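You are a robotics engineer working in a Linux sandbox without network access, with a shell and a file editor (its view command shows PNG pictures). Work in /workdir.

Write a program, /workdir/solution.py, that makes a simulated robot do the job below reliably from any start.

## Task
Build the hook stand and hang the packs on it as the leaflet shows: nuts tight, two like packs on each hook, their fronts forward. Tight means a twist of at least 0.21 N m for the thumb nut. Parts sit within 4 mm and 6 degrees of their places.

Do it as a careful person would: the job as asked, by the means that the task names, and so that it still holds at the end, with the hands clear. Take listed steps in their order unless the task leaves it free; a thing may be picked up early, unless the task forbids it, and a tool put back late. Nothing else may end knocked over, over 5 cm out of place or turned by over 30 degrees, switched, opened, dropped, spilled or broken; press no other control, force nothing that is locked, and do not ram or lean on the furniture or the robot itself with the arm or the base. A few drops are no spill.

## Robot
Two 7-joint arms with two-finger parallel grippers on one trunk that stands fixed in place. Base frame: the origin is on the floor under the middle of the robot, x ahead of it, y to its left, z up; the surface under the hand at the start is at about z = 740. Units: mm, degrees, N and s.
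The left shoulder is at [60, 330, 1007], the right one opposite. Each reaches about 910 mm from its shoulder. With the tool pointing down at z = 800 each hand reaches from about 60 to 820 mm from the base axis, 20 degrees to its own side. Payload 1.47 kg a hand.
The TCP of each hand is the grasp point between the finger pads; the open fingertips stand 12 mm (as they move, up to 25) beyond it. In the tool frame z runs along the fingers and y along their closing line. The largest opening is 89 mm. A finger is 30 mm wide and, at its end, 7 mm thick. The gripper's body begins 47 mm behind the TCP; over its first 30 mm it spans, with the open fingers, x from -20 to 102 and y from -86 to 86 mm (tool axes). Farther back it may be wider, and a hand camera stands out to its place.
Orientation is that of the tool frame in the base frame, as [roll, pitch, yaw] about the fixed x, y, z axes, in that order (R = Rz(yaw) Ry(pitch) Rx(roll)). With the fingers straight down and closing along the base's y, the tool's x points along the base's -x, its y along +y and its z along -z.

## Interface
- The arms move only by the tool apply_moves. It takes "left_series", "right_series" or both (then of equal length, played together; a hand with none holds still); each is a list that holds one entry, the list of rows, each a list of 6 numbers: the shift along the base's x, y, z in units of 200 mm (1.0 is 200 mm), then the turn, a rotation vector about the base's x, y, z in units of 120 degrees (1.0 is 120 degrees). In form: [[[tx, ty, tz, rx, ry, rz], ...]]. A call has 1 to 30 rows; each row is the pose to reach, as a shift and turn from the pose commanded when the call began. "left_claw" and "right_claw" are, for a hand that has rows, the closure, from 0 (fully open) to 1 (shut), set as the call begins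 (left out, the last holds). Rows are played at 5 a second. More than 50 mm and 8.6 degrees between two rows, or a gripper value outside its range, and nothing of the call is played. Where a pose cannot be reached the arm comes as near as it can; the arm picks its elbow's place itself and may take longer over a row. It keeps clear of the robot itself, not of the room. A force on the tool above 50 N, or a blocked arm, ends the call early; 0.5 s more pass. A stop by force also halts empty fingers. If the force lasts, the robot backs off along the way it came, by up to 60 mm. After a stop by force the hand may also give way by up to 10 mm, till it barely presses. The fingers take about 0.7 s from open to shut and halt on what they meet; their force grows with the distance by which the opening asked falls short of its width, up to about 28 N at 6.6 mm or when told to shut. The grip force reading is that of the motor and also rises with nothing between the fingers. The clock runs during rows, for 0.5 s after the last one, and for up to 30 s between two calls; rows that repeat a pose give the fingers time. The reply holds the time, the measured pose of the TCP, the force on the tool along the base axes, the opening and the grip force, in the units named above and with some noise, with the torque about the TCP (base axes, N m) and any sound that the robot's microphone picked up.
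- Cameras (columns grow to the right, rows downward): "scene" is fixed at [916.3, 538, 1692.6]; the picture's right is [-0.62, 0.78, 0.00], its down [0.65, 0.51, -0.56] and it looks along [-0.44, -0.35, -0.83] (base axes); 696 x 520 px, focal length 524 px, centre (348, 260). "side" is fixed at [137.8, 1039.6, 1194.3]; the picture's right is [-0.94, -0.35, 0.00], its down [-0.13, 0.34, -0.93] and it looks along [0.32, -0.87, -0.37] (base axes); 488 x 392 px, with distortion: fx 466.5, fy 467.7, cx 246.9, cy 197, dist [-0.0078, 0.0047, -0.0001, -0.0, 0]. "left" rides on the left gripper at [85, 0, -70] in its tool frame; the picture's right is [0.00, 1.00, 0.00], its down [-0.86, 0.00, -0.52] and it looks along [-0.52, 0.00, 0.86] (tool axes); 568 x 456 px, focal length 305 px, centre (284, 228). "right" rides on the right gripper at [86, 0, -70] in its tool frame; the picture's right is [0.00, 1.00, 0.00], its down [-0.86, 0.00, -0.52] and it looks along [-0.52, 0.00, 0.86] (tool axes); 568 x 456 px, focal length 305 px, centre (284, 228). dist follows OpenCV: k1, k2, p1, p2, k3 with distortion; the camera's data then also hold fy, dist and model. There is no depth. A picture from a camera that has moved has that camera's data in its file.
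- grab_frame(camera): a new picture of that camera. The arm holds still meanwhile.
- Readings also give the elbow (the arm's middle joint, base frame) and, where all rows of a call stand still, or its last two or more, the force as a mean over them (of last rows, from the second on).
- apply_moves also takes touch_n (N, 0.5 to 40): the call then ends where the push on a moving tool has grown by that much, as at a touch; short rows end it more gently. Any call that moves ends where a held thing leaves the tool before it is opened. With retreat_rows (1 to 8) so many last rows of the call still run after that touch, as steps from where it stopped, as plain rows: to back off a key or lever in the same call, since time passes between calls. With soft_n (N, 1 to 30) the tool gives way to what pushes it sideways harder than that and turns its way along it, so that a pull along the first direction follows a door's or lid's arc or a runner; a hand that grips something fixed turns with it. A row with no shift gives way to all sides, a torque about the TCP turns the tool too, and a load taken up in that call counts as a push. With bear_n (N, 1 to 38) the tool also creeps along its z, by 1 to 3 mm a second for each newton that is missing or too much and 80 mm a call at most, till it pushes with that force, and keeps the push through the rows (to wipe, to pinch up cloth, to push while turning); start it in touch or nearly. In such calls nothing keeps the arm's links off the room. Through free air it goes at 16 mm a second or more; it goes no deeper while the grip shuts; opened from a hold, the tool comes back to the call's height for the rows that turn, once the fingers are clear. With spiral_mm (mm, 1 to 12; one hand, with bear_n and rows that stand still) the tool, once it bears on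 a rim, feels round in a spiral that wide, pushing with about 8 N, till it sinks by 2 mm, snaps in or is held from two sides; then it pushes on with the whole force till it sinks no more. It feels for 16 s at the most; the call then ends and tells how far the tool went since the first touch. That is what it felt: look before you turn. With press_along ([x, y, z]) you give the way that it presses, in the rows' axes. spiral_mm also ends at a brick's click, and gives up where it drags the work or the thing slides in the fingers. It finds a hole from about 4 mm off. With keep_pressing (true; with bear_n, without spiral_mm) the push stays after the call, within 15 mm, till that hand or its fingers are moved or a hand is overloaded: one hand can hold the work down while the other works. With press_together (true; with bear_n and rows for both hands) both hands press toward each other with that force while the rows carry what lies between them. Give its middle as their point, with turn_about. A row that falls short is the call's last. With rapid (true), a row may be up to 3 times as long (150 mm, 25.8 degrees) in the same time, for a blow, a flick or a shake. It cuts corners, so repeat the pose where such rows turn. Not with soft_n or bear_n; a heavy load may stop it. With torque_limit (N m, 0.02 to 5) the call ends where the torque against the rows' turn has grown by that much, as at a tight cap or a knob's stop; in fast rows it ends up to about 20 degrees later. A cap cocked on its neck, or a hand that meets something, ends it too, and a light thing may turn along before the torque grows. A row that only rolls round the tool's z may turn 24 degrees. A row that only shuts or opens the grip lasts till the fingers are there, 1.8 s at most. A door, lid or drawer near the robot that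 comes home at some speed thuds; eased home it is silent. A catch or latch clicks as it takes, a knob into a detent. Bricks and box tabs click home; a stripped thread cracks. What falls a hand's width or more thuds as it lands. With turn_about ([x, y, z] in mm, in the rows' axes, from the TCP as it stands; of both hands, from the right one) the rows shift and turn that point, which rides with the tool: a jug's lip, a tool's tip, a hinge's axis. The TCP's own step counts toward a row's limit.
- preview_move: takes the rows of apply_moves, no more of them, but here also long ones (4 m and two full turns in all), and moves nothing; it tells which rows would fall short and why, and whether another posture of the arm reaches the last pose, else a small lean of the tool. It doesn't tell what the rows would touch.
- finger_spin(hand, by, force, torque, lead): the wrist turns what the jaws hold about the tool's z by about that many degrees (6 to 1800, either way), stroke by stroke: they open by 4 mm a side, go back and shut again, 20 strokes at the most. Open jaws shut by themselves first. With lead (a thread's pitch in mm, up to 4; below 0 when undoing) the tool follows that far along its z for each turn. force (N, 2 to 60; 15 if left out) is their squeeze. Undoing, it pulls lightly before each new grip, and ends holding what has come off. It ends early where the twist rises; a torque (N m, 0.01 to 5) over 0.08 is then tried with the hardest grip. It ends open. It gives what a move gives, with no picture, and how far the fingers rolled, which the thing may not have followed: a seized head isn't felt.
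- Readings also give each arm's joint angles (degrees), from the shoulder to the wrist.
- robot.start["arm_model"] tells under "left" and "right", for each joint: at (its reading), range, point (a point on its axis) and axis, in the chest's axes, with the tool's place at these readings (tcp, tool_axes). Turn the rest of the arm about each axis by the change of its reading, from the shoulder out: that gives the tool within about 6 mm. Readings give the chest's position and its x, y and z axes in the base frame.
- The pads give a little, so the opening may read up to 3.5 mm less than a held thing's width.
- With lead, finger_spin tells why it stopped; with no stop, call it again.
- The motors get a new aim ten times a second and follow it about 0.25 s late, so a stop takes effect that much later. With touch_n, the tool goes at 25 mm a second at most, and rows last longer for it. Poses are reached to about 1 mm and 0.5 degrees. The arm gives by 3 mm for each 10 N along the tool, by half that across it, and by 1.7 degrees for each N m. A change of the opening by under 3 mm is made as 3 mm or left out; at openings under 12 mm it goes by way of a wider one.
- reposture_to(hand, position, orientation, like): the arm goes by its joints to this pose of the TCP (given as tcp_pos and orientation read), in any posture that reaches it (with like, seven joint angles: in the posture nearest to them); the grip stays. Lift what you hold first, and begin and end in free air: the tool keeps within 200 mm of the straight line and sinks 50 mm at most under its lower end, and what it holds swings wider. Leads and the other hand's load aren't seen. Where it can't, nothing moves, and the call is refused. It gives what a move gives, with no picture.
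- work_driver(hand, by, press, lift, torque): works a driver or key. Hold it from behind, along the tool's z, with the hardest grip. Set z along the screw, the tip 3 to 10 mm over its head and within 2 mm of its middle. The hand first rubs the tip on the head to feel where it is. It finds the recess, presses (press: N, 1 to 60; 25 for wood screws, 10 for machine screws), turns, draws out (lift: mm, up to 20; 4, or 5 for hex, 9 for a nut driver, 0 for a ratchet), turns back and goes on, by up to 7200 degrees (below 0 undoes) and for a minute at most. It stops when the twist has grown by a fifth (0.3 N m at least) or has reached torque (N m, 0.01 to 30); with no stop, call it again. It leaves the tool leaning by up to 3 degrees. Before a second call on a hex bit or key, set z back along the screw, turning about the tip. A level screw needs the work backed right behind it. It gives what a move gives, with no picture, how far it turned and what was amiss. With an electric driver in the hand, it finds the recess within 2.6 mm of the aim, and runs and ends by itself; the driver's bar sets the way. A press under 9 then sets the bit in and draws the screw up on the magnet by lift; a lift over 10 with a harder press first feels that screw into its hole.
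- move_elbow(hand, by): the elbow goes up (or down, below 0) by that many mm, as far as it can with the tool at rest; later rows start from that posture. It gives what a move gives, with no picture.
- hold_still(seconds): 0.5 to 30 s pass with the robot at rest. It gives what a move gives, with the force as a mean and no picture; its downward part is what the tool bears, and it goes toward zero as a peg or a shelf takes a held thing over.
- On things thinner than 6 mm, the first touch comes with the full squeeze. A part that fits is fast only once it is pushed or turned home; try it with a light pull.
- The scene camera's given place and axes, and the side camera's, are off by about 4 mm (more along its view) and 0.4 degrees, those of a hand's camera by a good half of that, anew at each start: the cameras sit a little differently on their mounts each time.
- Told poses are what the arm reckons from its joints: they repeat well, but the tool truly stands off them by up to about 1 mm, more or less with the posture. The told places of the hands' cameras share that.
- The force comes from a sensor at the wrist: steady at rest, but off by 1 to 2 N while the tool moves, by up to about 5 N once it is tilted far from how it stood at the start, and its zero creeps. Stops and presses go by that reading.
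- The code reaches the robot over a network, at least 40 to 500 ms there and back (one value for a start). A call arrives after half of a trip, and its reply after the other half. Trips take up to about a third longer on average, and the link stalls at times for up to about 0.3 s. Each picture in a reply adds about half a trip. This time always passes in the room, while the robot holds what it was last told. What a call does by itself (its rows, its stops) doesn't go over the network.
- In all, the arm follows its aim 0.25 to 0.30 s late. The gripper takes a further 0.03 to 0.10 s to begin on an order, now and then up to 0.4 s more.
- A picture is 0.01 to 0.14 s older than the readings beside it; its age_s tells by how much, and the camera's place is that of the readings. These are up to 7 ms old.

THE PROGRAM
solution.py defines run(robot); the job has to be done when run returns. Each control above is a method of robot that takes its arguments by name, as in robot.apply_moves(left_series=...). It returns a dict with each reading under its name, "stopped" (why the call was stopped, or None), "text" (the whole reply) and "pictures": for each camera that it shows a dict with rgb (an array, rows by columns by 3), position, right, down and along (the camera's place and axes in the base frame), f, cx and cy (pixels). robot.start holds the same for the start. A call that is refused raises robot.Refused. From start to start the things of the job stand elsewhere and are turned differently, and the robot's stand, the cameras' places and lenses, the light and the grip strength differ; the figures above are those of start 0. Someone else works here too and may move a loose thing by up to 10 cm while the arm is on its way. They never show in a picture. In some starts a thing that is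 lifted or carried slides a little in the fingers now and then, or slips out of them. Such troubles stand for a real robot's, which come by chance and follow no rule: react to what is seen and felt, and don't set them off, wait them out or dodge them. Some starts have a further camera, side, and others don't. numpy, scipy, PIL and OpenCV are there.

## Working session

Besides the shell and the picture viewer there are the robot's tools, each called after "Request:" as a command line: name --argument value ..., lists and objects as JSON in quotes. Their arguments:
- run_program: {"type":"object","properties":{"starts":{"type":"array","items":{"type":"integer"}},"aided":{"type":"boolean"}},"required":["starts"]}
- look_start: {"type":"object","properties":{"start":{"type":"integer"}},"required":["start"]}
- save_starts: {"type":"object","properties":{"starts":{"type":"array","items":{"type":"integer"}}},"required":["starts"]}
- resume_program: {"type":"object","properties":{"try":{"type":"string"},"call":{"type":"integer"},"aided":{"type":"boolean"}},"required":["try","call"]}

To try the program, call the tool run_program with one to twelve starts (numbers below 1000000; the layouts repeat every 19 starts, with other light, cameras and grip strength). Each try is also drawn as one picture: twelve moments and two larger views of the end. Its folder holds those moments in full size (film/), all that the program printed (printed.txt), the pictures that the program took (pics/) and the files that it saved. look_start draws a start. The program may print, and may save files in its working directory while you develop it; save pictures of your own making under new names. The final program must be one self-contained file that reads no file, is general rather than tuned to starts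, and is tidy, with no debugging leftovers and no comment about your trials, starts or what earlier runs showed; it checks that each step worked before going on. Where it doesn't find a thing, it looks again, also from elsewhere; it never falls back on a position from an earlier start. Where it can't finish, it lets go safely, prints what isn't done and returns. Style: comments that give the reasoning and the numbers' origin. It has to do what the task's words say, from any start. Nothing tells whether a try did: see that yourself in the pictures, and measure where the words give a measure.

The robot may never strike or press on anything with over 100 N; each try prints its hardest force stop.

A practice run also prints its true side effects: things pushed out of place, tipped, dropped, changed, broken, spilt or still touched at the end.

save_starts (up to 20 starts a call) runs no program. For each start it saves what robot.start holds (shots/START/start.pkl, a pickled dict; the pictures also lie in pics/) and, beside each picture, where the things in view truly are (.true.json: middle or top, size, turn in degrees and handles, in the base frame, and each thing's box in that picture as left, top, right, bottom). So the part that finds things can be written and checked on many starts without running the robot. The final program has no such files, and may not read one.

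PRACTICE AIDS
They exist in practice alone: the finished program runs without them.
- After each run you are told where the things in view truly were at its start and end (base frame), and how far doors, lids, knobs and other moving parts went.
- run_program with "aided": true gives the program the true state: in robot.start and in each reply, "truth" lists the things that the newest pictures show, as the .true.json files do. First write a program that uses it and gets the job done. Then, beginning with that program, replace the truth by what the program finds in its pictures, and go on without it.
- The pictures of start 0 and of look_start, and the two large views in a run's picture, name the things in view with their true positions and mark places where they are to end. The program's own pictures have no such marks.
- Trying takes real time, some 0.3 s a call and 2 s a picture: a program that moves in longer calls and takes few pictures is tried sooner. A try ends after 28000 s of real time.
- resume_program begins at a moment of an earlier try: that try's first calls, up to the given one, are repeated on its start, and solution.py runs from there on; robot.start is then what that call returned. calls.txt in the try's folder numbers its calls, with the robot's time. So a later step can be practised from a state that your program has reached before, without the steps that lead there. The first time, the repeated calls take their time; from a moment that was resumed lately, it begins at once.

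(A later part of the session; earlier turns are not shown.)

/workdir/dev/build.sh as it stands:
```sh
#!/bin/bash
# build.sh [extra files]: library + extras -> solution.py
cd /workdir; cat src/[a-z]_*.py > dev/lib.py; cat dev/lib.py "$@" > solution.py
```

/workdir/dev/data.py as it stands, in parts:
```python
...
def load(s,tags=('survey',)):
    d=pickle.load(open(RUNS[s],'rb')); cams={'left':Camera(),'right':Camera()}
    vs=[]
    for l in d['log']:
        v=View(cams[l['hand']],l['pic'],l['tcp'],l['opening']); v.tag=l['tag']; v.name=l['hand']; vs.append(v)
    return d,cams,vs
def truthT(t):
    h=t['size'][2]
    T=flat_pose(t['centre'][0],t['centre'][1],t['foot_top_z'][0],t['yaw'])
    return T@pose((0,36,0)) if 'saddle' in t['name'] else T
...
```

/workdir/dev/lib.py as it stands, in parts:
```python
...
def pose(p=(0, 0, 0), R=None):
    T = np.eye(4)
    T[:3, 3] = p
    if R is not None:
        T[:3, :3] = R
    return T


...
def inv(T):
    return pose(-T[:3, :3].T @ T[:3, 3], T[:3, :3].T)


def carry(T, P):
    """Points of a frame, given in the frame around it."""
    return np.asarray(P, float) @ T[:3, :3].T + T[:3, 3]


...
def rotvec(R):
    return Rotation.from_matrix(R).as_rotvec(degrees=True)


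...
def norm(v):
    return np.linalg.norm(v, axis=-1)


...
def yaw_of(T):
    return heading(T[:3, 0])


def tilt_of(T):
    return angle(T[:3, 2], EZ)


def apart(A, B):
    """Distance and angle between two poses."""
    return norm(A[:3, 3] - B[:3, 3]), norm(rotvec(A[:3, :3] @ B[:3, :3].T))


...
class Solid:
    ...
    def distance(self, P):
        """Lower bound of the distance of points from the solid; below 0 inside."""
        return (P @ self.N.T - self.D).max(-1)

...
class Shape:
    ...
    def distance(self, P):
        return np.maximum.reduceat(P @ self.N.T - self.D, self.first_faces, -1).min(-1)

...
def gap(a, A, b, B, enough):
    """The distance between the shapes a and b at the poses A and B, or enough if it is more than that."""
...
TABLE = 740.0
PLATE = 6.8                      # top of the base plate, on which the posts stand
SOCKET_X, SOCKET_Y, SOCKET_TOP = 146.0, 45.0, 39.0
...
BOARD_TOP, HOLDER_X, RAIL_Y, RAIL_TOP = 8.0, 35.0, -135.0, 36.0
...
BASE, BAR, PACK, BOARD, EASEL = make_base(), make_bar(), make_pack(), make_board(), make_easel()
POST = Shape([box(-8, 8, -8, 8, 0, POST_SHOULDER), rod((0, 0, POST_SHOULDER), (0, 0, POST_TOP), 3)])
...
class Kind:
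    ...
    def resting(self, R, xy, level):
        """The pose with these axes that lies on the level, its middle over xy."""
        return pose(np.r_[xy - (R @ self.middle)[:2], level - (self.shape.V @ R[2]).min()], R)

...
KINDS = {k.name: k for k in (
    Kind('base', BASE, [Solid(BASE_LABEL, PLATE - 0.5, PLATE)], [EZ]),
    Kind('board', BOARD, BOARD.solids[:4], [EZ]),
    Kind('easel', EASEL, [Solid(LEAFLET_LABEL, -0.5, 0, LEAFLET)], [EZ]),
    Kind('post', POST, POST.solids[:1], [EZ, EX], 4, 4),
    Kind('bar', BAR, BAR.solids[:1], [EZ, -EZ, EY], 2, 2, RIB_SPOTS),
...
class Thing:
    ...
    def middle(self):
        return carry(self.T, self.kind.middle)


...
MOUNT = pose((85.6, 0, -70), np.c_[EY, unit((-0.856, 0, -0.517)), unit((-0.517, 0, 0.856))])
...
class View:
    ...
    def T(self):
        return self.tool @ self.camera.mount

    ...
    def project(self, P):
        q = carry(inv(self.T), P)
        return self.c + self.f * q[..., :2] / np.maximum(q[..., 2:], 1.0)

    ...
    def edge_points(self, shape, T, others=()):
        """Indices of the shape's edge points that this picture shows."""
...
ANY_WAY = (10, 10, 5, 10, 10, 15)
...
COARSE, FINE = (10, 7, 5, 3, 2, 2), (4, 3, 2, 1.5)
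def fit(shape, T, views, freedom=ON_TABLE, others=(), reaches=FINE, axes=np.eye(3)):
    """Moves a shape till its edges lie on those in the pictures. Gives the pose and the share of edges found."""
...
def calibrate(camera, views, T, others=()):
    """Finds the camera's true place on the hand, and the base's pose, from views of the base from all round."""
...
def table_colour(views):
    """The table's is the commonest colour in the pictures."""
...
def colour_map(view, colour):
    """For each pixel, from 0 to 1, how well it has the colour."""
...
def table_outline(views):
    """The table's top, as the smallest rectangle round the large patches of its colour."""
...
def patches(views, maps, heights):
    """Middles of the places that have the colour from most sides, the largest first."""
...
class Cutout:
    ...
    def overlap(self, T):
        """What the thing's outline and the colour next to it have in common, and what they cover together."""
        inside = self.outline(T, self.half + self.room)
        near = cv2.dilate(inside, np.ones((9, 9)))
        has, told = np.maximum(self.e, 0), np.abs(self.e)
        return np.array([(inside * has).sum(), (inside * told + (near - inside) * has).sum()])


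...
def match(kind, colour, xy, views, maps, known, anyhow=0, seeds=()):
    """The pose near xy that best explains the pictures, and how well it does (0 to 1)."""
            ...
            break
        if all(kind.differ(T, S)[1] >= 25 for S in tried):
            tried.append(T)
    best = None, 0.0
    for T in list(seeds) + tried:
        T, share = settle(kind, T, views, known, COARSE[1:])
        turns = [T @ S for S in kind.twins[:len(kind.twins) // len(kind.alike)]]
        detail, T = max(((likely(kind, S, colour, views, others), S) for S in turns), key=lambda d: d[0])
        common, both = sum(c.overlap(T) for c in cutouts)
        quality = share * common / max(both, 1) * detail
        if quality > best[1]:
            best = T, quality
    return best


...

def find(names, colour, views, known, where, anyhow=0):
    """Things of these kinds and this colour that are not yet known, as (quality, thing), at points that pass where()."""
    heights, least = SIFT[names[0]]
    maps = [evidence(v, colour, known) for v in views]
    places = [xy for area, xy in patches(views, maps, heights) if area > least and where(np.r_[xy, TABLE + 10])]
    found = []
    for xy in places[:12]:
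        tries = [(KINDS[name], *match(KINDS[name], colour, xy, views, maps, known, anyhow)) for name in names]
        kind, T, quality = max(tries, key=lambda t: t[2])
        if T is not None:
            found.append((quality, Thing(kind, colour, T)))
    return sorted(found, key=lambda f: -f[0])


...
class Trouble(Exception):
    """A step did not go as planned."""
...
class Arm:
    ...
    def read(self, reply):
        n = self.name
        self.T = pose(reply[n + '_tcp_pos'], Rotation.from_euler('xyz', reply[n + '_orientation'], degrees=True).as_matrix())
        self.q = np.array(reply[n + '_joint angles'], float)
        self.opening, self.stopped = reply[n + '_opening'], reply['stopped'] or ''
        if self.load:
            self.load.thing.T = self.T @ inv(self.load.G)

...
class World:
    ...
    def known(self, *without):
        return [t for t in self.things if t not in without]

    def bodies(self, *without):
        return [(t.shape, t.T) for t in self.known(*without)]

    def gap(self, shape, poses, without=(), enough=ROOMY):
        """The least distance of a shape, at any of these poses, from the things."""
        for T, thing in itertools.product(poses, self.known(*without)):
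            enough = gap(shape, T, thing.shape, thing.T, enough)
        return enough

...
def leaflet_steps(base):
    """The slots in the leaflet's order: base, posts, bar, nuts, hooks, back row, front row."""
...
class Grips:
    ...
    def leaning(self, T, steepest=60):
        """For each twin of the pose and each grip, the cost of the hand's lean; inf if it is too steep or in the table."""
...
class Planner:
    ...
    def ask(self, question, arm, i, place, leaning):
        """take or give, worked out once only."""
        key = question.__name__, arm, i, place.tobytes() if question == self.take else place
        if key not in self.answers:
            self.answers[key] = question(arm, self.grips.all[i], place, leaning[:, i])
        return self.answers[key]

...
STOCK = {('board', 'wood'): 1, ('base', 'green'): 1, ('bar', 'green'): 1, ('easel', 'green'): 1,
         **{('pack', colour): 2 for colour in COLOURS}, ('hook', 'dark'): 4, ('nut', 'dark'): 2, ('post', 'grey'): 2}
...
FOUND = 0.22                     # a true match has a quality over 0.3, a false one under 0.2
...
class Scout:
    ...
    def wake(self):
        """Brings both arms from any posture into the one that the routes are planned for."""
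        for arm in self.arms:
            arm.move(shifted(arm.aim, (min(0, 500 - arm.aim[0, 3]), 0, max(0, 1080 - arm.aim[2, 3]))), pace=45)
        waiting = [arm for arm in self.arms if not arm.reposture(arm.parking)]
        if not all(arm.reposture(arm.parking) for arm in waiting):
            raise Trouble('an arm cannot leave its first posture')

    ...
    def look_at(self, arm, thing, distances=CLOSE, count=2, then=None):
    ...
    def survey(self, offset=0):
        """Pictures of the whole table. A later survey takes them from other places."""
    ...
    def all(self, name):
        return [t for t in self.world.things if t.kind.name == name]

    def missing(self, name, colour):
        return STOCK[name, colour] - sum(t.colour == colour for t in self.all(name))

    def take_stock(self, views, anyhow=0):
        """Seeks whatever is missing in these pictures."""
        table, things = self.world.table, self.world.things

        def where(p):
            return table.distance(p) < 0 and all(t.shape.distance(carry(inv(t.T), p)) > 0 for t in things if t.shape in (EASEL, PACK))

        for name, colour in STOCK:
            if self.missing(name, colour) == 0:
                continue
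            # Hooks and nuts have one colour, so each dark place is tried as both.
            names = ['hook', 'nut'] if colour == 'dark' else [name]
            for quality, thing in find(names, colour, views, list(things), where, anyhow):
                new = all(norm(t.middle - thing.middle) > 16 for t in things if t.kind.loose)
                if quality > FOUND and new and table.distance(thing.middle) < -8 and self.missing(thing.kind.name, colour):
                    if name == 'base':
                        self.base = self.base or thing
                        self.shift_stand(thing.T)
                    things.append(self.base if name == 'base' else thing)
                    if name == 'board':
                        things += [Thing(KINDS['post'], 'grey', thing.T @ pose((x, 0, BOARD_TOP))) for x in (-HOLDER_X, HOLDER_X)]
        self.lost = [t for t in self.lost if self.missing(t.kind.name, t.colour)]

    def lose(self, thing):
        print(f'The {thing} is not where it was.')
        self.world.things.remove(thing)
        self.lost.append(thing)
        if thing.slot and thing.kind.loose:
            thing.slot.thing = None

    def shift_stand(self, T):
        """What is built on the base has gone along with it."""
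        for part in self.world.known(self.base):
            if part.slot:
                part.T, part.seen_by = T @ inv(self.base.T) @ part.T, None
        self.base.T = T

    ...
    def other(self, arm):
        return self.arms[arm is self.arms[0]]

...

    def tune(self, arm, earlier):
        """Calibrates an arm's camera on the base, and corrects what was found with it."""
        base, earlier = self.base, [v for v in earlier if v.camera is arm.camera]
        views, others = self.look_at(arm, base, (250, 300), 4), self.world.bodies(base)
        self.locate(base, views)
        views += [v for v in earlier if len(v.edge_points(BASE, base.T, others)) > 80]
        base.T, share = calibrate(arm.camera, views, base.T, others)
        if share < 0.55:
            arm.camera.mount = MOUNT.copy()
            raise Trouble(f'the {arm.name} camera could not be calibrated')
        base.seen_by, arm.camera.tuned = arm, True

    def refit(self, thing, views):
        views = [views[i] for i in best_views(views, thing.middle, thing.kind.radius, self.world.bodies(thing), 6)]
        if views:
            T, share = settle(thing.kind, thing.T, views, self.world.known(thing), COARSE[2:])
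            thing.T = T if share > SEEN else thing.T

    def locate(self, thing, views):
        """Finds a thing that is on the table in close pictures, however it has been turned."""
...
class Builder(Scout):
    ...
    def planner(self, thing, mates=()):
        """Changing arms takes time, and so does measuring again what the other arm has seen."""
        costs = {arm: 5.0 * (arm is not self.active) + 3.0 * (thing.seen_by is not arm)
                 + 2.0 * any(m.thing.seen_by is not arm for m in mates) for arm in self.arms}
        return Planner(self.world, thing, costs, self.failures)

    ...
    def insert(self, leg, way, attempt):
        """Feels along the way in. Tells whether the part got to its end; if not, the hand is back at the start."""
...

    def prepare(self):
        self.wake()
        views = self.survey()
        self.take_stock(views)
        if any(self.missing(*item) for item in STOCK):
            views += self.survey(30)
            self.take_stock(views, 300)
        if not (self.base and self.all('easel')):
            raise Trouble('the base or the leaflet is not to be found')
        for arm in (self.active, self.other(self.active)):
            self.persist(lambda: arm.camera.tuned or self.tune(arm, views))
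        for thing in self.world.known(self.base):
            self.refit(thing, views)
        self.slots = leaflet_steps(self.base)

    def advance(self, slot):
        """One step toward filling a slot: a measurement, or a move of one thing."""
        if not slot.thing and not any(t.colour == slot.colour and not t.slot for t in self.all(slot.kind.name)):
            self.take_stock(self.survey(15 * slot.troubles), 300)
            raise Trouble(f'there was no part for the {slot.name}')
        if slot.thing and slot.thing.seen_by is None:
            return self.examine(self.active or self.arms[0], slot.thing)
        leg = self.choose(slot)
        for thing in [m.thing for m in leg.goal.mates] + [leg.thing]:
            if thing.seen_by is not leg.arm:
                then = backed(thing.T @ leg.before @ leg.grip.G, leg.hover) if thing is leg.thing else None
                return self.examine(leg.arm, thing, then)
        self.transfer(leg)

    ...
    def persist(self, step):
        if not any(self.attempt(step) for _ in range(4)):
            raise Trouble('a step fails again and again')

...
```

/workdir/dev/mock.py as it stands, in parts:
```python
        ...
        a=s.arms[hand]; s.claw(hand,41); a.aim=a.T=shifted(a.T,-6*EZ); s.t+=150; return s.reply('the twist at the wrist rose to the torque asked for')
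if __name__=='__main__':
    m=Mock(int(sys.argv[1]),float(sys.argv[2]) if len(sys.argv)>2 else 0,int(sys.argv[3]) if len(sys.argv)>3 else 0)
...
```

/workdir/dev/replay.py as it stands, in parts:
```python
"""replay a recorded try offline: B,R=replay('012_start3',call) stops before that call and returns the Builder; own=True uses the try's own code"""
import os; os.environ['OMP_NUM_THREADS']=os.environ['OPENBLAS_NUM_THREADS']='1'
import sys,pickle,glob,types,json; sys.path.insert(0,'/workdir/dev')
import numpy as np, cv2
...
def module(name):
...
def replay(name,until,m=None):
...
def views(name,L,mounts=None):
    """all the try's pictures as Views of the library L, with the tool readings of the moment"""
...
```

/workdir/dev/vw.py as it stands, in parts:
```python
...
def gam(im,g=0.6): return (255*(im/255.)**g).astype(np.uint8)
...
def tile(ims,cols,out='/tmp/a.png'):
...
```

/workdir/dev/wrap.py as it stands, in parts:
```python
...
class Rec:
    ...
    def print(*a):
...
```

```bash
cd /workdir && cat > /tmp/a.py <<'EOF'
import sys; sys.path.insert(0,'/workdir/dev')
from replay import *
B,m=replay('012_start8',87)
print([(str(t),t.T[:3,3].round().tolist()) for t in B.world.things])
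print(B.world.table and B.world.table.V[:4].round(), [a.camera.table for a in B.arms])
tile([cv2.resize(gam(v.rgb,.6),None,fx=.42,fy=.42) for v in B.views[:20]],5)
for name in ('easel','base'):
    print(name,[(round(q,2),t.T[:3,3].round().tolist(),round(m.yaw_of(t.T))) for q,t in m.find([name],'green',B.views[:20],[t for t in B.world.things if t.kind.name!=name],lambda p:True)])
EOF
python3 /tmp/a.py
```

```text
Trouble the base or the leaflet is not to be found
[('board', [507.0, 317.0, 740.0]), ('post', [507.0, 352.0, 748.0]), ('post', [507.0, 282.0, 748.0]), ('base', [436.0, -17.0, 737.0]), ('bar', [255.0, 80.0, 740.0]), ('pink pack', [255.0, -460.0, 740.0]), ('pink pack', [545.0, -222.0, 742.0]), ('yellow pack', [595.0, -421.0, 741.0]), ('yellow pack', [364.0, -386.0, 740.0]), ('blue pack', [427.0, -284.0, 740.0]), ('blue pack', [334.0, -320.0, 740.0]), ('purple pack', [340.0, -496.0, 740.0]), ('purple pack', [309.0, -111.0, 742.0]), ('hook', [343.0, 303.0, 742.0]), ('nut', [561.0, 391.0, 758.0]), ('nut', [415.0, 400.0, 760.0]), ('hook', [556.0, 2.0, 740.0])]
[[   180.   -641. -10000.]
 [   882.   -641. -10000.]
 [   882.    562. -10000.]
 [   180.    562. -10000.]] [array([4.5101295, 4.4982095, 4.2995267], dtype=float32), array([4.6412005, 4.5671215, 4.342911 ], dtype=float32)]
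easel []
base [(np.float64(0.28), [436.0, -17.0, 737.0], -91)]
```

View /tmp/a.png

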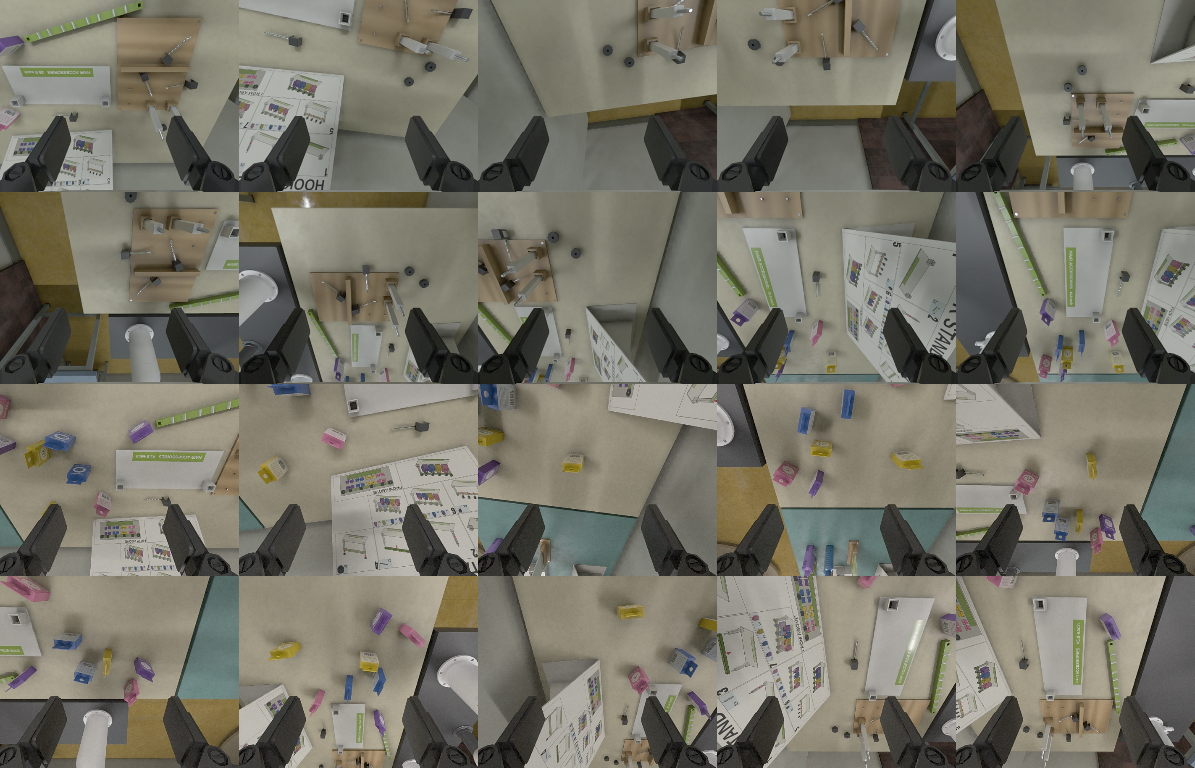

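```bash
cd /workdir && sed -n 60,100p dev/data.py; cat dev/mkworlds.py; cat > /tmp/a.py <<'EOF'
import sys; sys.path.insert(0,'/workdir/dev')
from replay import *
import lib as L
from lib import *
from data import truthT
for name in ('012_start8','012_start3','012_start14','012_start16'):
    vs,cams,R=views(name,L)
    B=truthT([t for t in R.start['truth'] if 'base' in t['name']][0])
    for n,c in cams.items():
        mine=[v for v in vs[:20] if v.name==n and len(v.edge_points(BASE,B))>80]
        T,share=calibrate(c,mine,B); D=inv(MOUNT)@c.mount
        print(name,n,len(mine),round(share,2),D[:3,3].round(1),rotvec(D[:3,:3]).round(2),(T[:3,3]-B[:3,3]).round(1))
EOF
python3 /tmp/a.py
```

```text
    if mounts:
        for n,m in pickle.load(open(f'/workdir/dev/mount{s}.pkl','rb')).items(): c[n].mount=m
    for n in c: c[n].table=table_colour([v for v in vs if v.name==n and v.tag=='survey'])
    return d,c,vs
import sys,time; sys.path.insert(0,'/workdir/dev')
from data import *
for s in map(int,sys.argv[1:]):
    d,c,vs=ready(s); vs=[v for v in vs if v.tag=='survey']; t0=time.time()
    class R: start=d['start']
    B=Builder(R); B.world.table=table_outline(vs); B.take_stock(vs)
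    print(s,[k for k in STOCK if B.missing(*k)],round(time.time()-t0),flush=True)
    pickle.dump(dict(start=d['start'],table=B.world.table.V[:4,:2],things=[(t.kind.name,t.colour,t.T) for t in B.world.things]),open(f'/workdir/dev/world{s}.pkl','wb'))
012_start8 left 8 0.83 [-0.1  1.7 -0.8] [-0.12  0.26  0.16] [-0.2 -0.4 -0. ]
012_start8 right 8 0.83 [ 4.3 -1.4  0.8] [-0.06 -0.05 -0.15] [0.5 0.2 0. ]
012_start3 left 8 0.84 [1.6 1.9 2.5] [-0.01  0.01  0.02] [-0.3 -0.  -0. ]
012_start3 right 8 0.82 [ 2.5 -2.   0.4] [-0.24  0.28 -0.08] [-0.1  0.   0. ]
012_start14 left 8 0.86 [-0.9 -2.2 -4.2] [ 0.1  -0.12 -0.11] [ 0. -0.  0.]
012_start14 right 8 0.81 [-0.8  2.4  0.9] [ 0.07  0.12 -0.03] [-0.2 -0.3 -0. ]
012_start16 left 7 0.87 [-3.1  2.9  0.4] [-0.09  0.16 -0.09] [ 0.7 -0.8 -0. ]
012_start16 right 8 0.86 [-0.1  2.3  0.4] [ 0.1  -0.04 -0.  ] [-1.2  0.8 -0. ]
```

```bash
cd /workdir && python3 - <<'EOF'
p='src/b_parts.py'; s=open(p).read()
s=s.replace("""        return pose(np.r_[xy - (R @ self.middle)[:2], level - (self.shape.V @ R[2]).min()], R)""","""        return pose(np.r_[xy - (R @ self.middle)[:2], level - self.loose * (self.shape.V @ R[2]).min()], R)""")
open(p,'w').write(s)
EOF
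bash dev/build.sh dev/wrap.py; cat > /tmp/a.py <<'EOF'
import sys; sys.path.insert(0,'/workdir/dev')
from replay import *
import lib as L
from lib import *
from data import truthT,overlay
ims=[]
for name,k in (('012_start3',34),('012_start3',30-3),('012_start16',47)):
    vs,cams,R=views(name,L)
    B=truthT([t for t in R.start['truth'] if 'base' in t['name']][0])
    for n,c in cams.items():
        mine=[v for v in vs[:20] if v.name==n]; c.table=table_colour(mine)
        T,share=calibrate(c,[v for v in mine if len(v.edge_points(BASE,B))>80],B)
    posts=[truthT(t) for t in R.start['truth'] if 'post' in t['name']]
    for v in vs[k:k+2]:
        T=min(posts,key=lambda T:norm(v.project(carry(T,(0,0,64)))-(284,228)))
        ims.append(cv2.resize(gam(v.rgb,.7),None,fx=.55,fy=.55)); ims.append(cv2.resize(np.uint8(255*colour_map(v,'grey'))[...,None].repeat(3,2),None,fx=.55,fy=.55))
        print(name,fit(POST,T,[v],ANY_WAY,[],COARSE[1:])[1])
tile(ims,4)
EOF
python3 /tmp/a.py
```

```text
012_start3 0.5487816
012_start3 0.64621514
012_start3 0.0
012_start3 0.61234874
012_start16 0.0
012_start16 0.8417464
```

View /tmp/a.png

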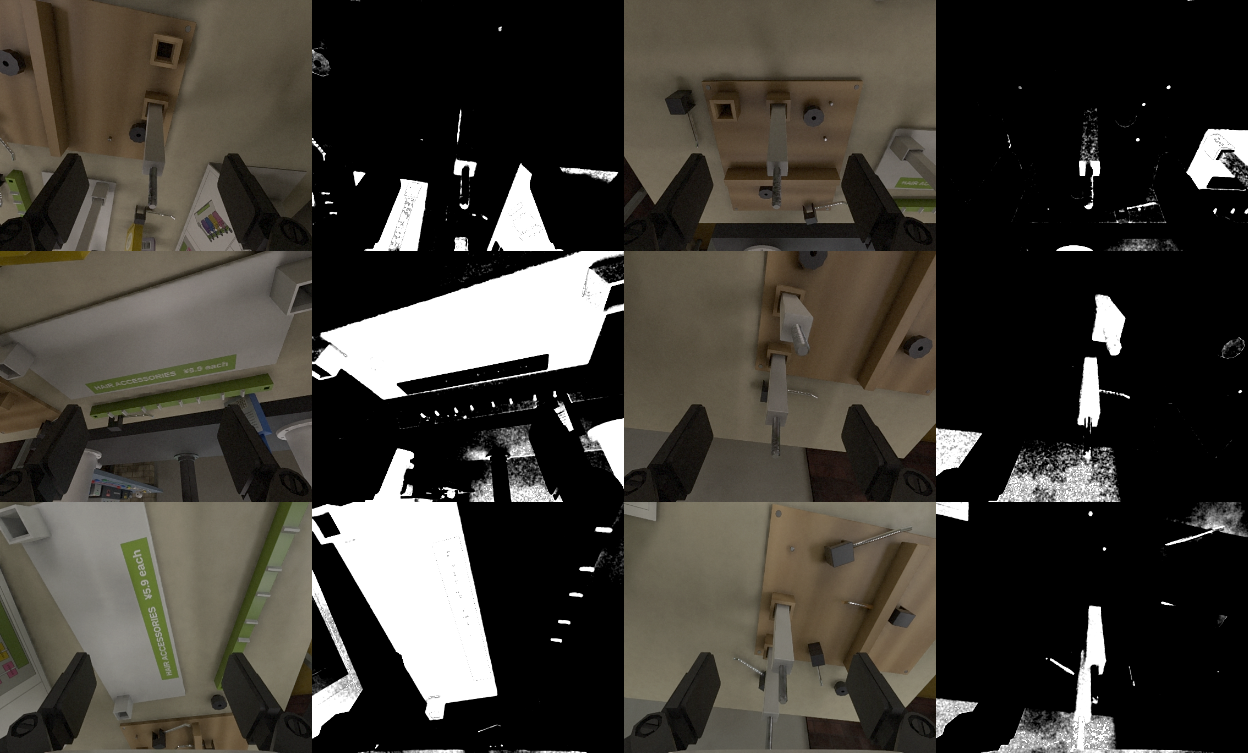

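```bash
cd /workdir && cat > /tmp/a.py <<'EOF'
import sys; sys.path.insert(0,'/workdir/dev')
from replay import *
name,call=sys.argv[1],int(sys.argv[2])
m=module(name)
ch=m.Builder.choose
def choose(self,slot):
    if slot.name=='right nut': raise Halt
    return ch(self,slot)
m.Builder.choose=choose
B,m=replay(name,call,m)
for t in B.world.things: print(t,t.T[:3,3].round(),t.T[2,:3].round(2),t.slot and t.slot.name)
slot=B.slots[4]; thing=[t for t in B.all('nut') if not t.slot][0]
P=B.planner(thing,slot.mates)
poses=slot.poses()
print('gap',B.world.gap(m.NUT,poses,[t for t in B.world.things if t.slot]+[thing],25))
for q,place,T in ((P.give,slot,poses[-1]),(P.take,thing.T,thing.T)):
    le=P.grips.leaning(T,slot.steepest if place is slot else 60)
    order=[i for i in np.argsort(le.min(0)+P.grips.costs) if np.isfinite(le[:,i].min())]
    print(q.__name__,len(order),[(a.name,sum(bool(P.ask(q,a,i,place,le)) for i in order[:20])) for a in B.arms])
EOF
python3 /tmp/a.py 012_start14 214 & python3 /tmp/a.py 012_start16 195 > /tmp/b.txt; wait; cat /tmp/b.txt
```

```text
The base is not where it was.
Setback: the base has to be sought.
The left post sits 0.8 mm and 0.4 degrees off its place.
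The right post sits 0.7 mm and 0.2 degrees off its place.
The crossbar sits 1.1 mm and 0.5 degrees off its place.
Setback: the nut or a neighbour has moved.
The left nut sits 0.6 mm and 0.5 degrees off its place.
board [554. 316. 740.] [-0.  0.  1.] None
post [486. 124. 743.] [-0. -0.  1.] left post
post [ 486. -169.  743.] [-0. -0.  1.] right post
easel [614. -60. 740.] [-0.  0.  1.] None
pink pack [ 337. -532.  737.] [ 0. -0.  1.] None
pink pack [ 675. -411.  736.] [0. 0. 1.] None
yellow pack [ 502. -225.  737.] [0. 0. 1.] None
yellow pack [ 429. -328.  737.] [0. 0. 1.] None
blue pack [ 505. -356.  737.] [ 0. -0.  1.] None
blue pack [ 645. -314.  737.] [0. 0. 1.] None
purple pack [ 468. -565.  737.] [0. 0. 1.] None
purple pack [ 295. -454.  736.] [0. 0. 1.] None
hook [408. 407. 737.] [ 0.   -0.01  1.  ] None
nut [365. 218. 769.] [-0.03  0.02 -1.  ] None
nut [487. 124. 891.] [ 0.01 -0.01  1.  ] left nut
hook [282. 229. 747.] [ 1.   -0.02 -0.  ] None
hook [640. 396. 737.] [-0.   -0.01  1.  ] None
hook [488. 295. 745.] [-0.01  0.01  1.  ] None
bar [487. -22. 871.] [-0.01  0.    1.  ] crossbar
base [440. -22. 737.] [-0. -0.  1.] base
gap 25
give 6 [('left', 6), ('right', 6)]
take 82 [('left', 6), ('right', 6)]
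The left post sits 0.7 mm and 0.6 degrees off its place.
The right post sits 0.5 mm and 0.3 degrees off its place.
The crossbar sits 1.5 mm and 0.6 degrees off its place.
The left nut sits 1.6 mm and 0.4 degrees off its place.
board [605. 365. 740.] [-0.  0.  1.] None
post [ 615. -164.  744.] [-0.  0.  1.] right post
post [597. 127. 744.] [0. 0. 1.] left post
base [562. -21. 737.] [-0.  0.  1.] base
bar [607. -18. 873.] [0.   0.01 1.  ] crossbar
easel [715.  53. 740.] [-0.  0.  1.] None
pink pack [ 369. -336.  736.] [-0.  0.  1.] None
pink pack [ 626. -247.  737.] [-0.    0.01  1.  ] None
yellow pack [ 506. -253.  737.] [ 0. -0.  1.] None
yellow pack [ 530. -339.  737.] [0.   0.01 1.  ] None
blue pack [ 510. -492.  736.] [0.   0.01 1.  ] None
blue pack [ 607. -311.  736.] [0.01 0.01 1.  ] None
purple pack [ 423. -425.  736.] [-0.    0.01  1.  ] None
purple pack [ 643. -383.  736.] [-0.  0.  1.] None
nut [598. 128. 892.] [-0.   -0.01  1.  ] left nut
hook [537. 401. 744.] [-0.01 -0.    1.  ] None
nut [457. 487. 760.] [-0.04 -0.03 -1.  ] None
hook [953. 209. 787.] [ 0.62 -0.37 -0.69] None
hook [553. 251. 745.] [ 0.   -0.01  1.  ] None
hook [605. 487. 736.] [-0.   -0.01  1.  ] None
gap 25
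give 6 [('left', 0), ('right', 6)]
take 28 [('left', 20), ('right', 0)]
```

```bash
cd /workdir && python3 - <<'EOF'
p='src/d_find.py'; s=open(p).read()
s=s.replace("""        common, both = sum(c.overlap(T) for c in cutouts)
        quality = share * common / max(both, 1) * detail
""","""        common, both = sum(c.overlap(T) for c in cutouts)
        # The sides of a grey post take on the colours round it, so it is mostly known by its edges.
        quality = share * max(common / max(both, 1), 0.55 * (colour == 'grey')) * detail
""")
s=s.replace("""    places = [xy for area, xy in patches(views, maps, heights) if area > least and where(np.r_[xy, TABLE + 10])]
    found = []
    for xy in places[:12]:
        tries = [(KINDS[name], *match(KINDS[name], colour, xy, views, maps, known, anyhow)) for name in names]
""","""    places = [(xy, []) for area, xy in patches(views, maps, heights) if area > least and where(np.r_[xy, TABLE + 10])]
    found = []
    for xy, seed in [(T[:2, 3], [T]) for T in seeds] + places[:12]:
        tries = [(KINDS[name], *match(KINDS[name], colour, xy, views, maps, known, anyhow, seed)) for name in names]
""")
s=s.replace('''def find(names, colour, views, known, where, anyhow=0):
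    """Things of these kinds and this colour that are not yet known, as (quality, thing), at points that pass where()."""''','''def find(names, colour, views, known, where, anyhow=0, seeds=()):
    """Things of these kinds and this colour that are not yet known, as (quality, thing).

    They are sought at the seeds and at points that pass where(); anyhow is the number of odd leans to try.
    """''')
open(p,'w').write(s)

p='src/g_scout.py'; s=open(p).read()
old=s[s.index("    def take_stock"):s.index("    def lose")]
new='''    def open_ground(self, point):
        return self.world.table.distance(point) < 0 and all(
            t.shape.distance(carry(inv(t.T), point)) > 0 for t in self.world.things if t.shape in (EASEL, PACK))

    def find_base(self, views):
        """The base comes first: its edges tell how the cameras sit on the hands, and only then do the pictures agree."""
        for _, base in find(['base'], 'green', views, [], self.open_ground):
            if all(self.calibrated(arm, base, views) for arm in self.arms):
                self.base = base
                self.world.things.append(base)
                return

    def take_stock(self, views, anyhow=0):
        """Seeks whatever is missing in these pictures."""
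        table, things = self.world.table, self.world.things
        for name, colour in STOCK:
            if self.missing(name, colour) == 0:
                continue
            # Hooks and nuts have one colour, so each dark place is tried as both. Posts stand in holders or sockets.
            names, seeds = ['hook', 'nut'] if colour == 'dark' else [name], []
            if name == 'post':
                seeds = [t.T @ pose((x, 0, BOARD_TOP)) for t in self.all('board') for x in (-HOLDER_X, HOLDER_X)]
                seeds += [self.base.T @ pose((x, SOCKET_Y, PLATE)) for x in (-SOCKET_X, SOCKET_X)]
            for quality, thing in find(names, colour, views, list(things), self.open_ground, anyhow, seeds):
                new = all(norm(t.middle - thing.middle) > 16 for t in things if t.kind.loose)
                if quality > FOUND and new and table.distance(thing.middle) < -8 and self.missing(thing.kind.name, colour):
                    if name == 'base':
                        self.shift_stand(thing.T)
                    things.append(self.base if name == 'base' else thing)
        self.lost = [t for t in self.lost if self.missing(t.kind.name, t.colour)]

'''
s=s.replace(old,new)
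old=s[s.index("    def tune"):s.index("    def refit")]
new='''    def calibrated(self, arm, base, views):
        """Fits an arm's camera, and the base, to those of the pictures that show the base. Tells whether they agree."""
        others, before = self.world.bodies(base), arm.camera.mount
        views = [v for v in views if v.camera is arm.camera and len(v.edge_points(BASE, base.T, others)) > 80]
        T, share = calibrate(arm.camera, views, base.T, others) if len(views) > 2 else (None, 0)
        if share > 0.6:
            base.T = T
        else:
            arm.camera.mount = before
        return share > 0.6

    def tune(self, arm, earlier):
        """Improves the calibration with close pictures. Earlier ones only help if the base has not been moved since."""
        views, before = self.look_at(arm, self.base, (250, 300), 4), self.base.T
        self.locate(self.base, views)
        if not self.calibrated(arm, self.base, views + (earlier if max(apart(before, self.base.T)) < 3 else [])):
            raise Trouble(f'the {arm.name} camera could not be calibrated')
        self.base.seen_by, arm.camera.tuned = arm, True

'''
s=s.replace(old,new)
open(p,'w').write(s)

p='src/h_build.py'; s=open(p).read()
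old=s[s.index("    def prepare"):s.index("    def advance")]
new='''    def prepare(self):
        self.wake()
        for offset in (0, 30, 60):
            views = self.survey(offset)
            if not self.base:
                self.find_base(views)
            if self.base:
                self.take_stock(views, 300 if offset else 0)
                if self.all('easel') and (offset or not any(self.missing(*item) for item in STOCK)):
                    break
        else:
            raise Trouble('the base or the leaflet is not to be found')
        for arm in (self.active, self.other(self.active)):
            self.persist(lambda: arm.camera.tuned or self.tune(arm, views))
        for thing in self.world.known(self.base):
            self.refit(thing, views)
        self.slots = leaflet_steps(self.base)

'''
s=s.replace(old,new)
open(p,'w').write(s)
EOF
bash dev/build.sh dev/wrap.py
cat > dev/t_stock.py <<'EOF'
"""first survey of recorded tries (or old survey sets by number) -> what is found, against the truth"""
import sys,time; sys.path.insert(0,'/workdir/dev')
from replay import *
import lib as L
from lib import *
import data
NAMES={'base':'base','post':'post','crossbar':'bar','saddle':'hook','pack':'pack'}
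def stock(name):
    if name.isdigit():
        d,cams,vs=data.load(int(name)); vs=[v for v in vs if v.tag=='survey']; start,truth=d['start'],d['truth']
    else:
        vs,cams,R=views(name,L); vs=vs[:20]; start=R.start; truth=start.get('truth',[])
    class S: pass
    S.start=start; B=Builder(S)
    for a in B.arms: a.camera=cams[a.name]; a.camera.table=table_colour([v for v in vs if v.name==a.name])
    B.world.table=table_outline(vs); B.find_base(vs)
    return B,vs,truth,start
if __name__=='__main__':
  for name in sys.argv[1:]:
    t0=time.process_time(); B,vs,truth,start=stock(name)
    if not B.base: print(name,'NO BASE'); continue
    Q={}; f0=L.find
    def f(names,*a):
        r=f0(names,*a); Q.update({t:q for q,t in r}); return r
    L.find=f; B.take_stock(vs); L.find=f0
    err=[]
    for t in truth:
        k=next(v for a,v in NAMES.items() if a in t['name']); c=np.array(t['centre'])
        e=min([norm(carry(x.T,x.shape.middle)-c) for x in B.all(k)]+[999])
        if e>3.5: err.append((k,round(e,1)))
    low=sorted((round(q,2),str(t)) for t,q in Q.items() if t in B.world.things)[:3]; rej=sorted(((round(q,2),str(t)) for t,q in Q.items() if t not in B.world.things),reverse=True)[:3]
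    print(name,'missing',[k for k in STOCK if B.missing(*k)],'err',err,'low',low,'rej',rej,'nuts',[(*t.middle.round().astype(int).tolist(),round(tilt_of(t.T))) for t in B.all('nut')],f'{time.process_time()-t0:.0f}s'.replace('np.float64',''),flush=True)
    if name.isdigit(): pickle.dump(dict(start=start,table=B.world.table.V[:4,:2],things=[(t.kind.name,t.colour,t.T) for t in B.world.things]),open(f'/workdir/dev/world{name}.pkl','wb'))
EOF
(python3 dev/t_stock.py 012_start8 012_start3 0 1 2 3 4 6 8 > /tmp/p1.txt 2>&1 & python3 dev/t_stock.py 012_start14 012_start16 9 12 13 14 16 17 18 > /tmp/p2.txt 2>&1; wait); cat /tmp/p1.txt /tmp/p2.txt | sed 's/np.float64//g'
```

```text
012_start8 missing [] err [] low [((0.43), 'hook'), ((0.43), 'post'), ((0.43), 'post')] rej [((0.23), 'yellow pack'), ((0.17), 'nut'), ((0.12), 'nut')] nuts [(620, 347, 749, 0), (562, 391, 749, 0)] 51s
012_start3 missing [] err [] low [((0.39), 'post'), ((0.41), 'post'), ((0.48), 'hook')] rej [((0.17), 'nut'), ((0.17), 'nut'), ((0.15), 'nut')] nuts [(539, 232, 757, 0), (375, 305, 757, 0)] 51s
0 missing [] err [] low [((0.38), 'blue pack'), ((0.39), 'post'), ((0.46), 'post')] rej [((0.15), 'post'), ((0.15), 'nut'), ((0.09), 'post')] nuts [(470, 525, 749, 0), (635, 328, 749, 0)] 43s
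1 missing [] err [] low [((0.33), 'post'), ((0.4), 'hook'), ((0.4), 'post')] rej [((0.12), 'post'), ((0.1), 'post'), ((0.08), 'yellow pack')] nuts [(517, 278, 757, 0), (554, 175, 757, 0)] 37s
2 missing [] err [] low [((0.4), 'hook'), ((0.41), 'post'), ((0.47), 'hook')] rej [((0.2), 'nut'), ((0.14), 'post'), ((0.14), 'post')] nuts [(767, 271, 749, 0), (385, 69, 749, 0)] 41s
3 missing [] err [] low [((0.37), 'post'), ((0.43), 'post'), ((0.47), 'hook')] rej [((0.19), 'nut'), ((0.13), 'nut'), ((0.11), 'post')] nuts [(375, 305, 757, 0), (539, 232, 757, 0)] 42s
4 missing [] err [] low [((0.44), 'post'), ((0.45), 'post'), ((0.51), 'pink pack')] rej [((0.15), 'nut'), ((0.1), 'post'), ((0.08), 'post')] nuts [(802, 294, 749, 0), (435, 104, 749, 0)] 43s
6 missing [] err [] low [((0.37), 'post'), ((0.38), 'post'), ((0.5), 'hook')] rej [((0.17), 'nut'), ((0.15), 'nut'), ((0.12), 'post')] nuts [(276, -55, 749, 0), (468, 128, 757, 0)] 43s
8 missing [] err [] low [((0.4), 'hook'), ((0.41), 'post'), ((0.44), 'post')] rej [((0.19), 'yellow pack'), ((0.19), 'nut'), ((0.12), 'nut')] nuts [(620, 347, 749, 0), (562, 391, 749, 0)] 44s
012_start14 missing [] err [] low [((0.4), 'post'), ((0.42), 'post'), ((0.49), 'hook')] rej [((0.18), 'post'), ((0.14), 'nut'), ((0.13), 'hook')] nuts [(365, 218, 757, 0), (692, 267, 749, 0)] 48s
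012_start16 missing [] err [] low [((0.36), 'post'), ((0.37), 'post'), ((0.38), 'bar')] rej [((0.16), 'nut'), ((0.11), 'post'), ((0.1), 'nut')] nuts [(456, 487, 749, 0), (423, 161, 749, 0)] 54s
9 missing [] err [] low [((0.38), 'post'), ((0.44), 'post'), ((0.47), 'hook')] rej [((0.15), 'post'), ((0.13), 'nut'), ((0.12), 'nut')] nuts [(621, 350, 754, 90), (493, 208, 757, 0)] 43s
12 missing [] err [] low [((0.35), 'post'), ((0.36), 'post'), ((0.37), 'pink pack')] rej [((0.11), 'yellow pack'), ((0.1), 'post'), ((0.07), 'post')] nuts [(636, 398, 749, 0), (564, 405, 749, 0)] 42s
13 missing [] err [] low [((0.38), 'post'), ((0.38), 'post'), ((0.42), 'hook')] rej [((0.17), 'nut'), ((0.16), 'post'), ((0.12), 'nut')] nuts [(529, 196, 754, 90), (382, 146, 749, 0)] 40s
14 missing [] err [] low [((0.39), 'post'), ((0.41), 'post'), ((0.5), 'hook')] rej [((0.14), 'hook'), ((0.12), 'yellow pack'), ((0.11), 'nut')] nuts [(365, 218, 757, 0), (692, 267, 749, 0)] 41s
16 missing [] err [] low [((0.38), 'hook'), ((0.39), 'bar'), ((0.4), 'post')] rej [((0.14), 'nut'), ((0.11), 'post'), ((0.11), 'post')] nuts [(456, 487, 749, 0), (423, 161, 749, 0)] 45s
17 missing [] err [] low [((0.37), 'post'), ((0.39), 'post'), ((0.4), 'bar')] rej [((0.16), 'yellow pack'), ((0.13), 'nut'), ((0.11), 'post')] nuts [(644, 177, 749, 0), (479, 539, 749, 0)] 43s
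18 missing [] err [] low [((0.32), 'hook'), ((0.35), 'pink pack'), ((0.39), 'post')] rej [((0.12), 'hook'), ((0.1), 'nut'), ((0.08), 'post')] nuts [(734, 251, 749, 0), (330, 122, 749, 0)] 43s
```

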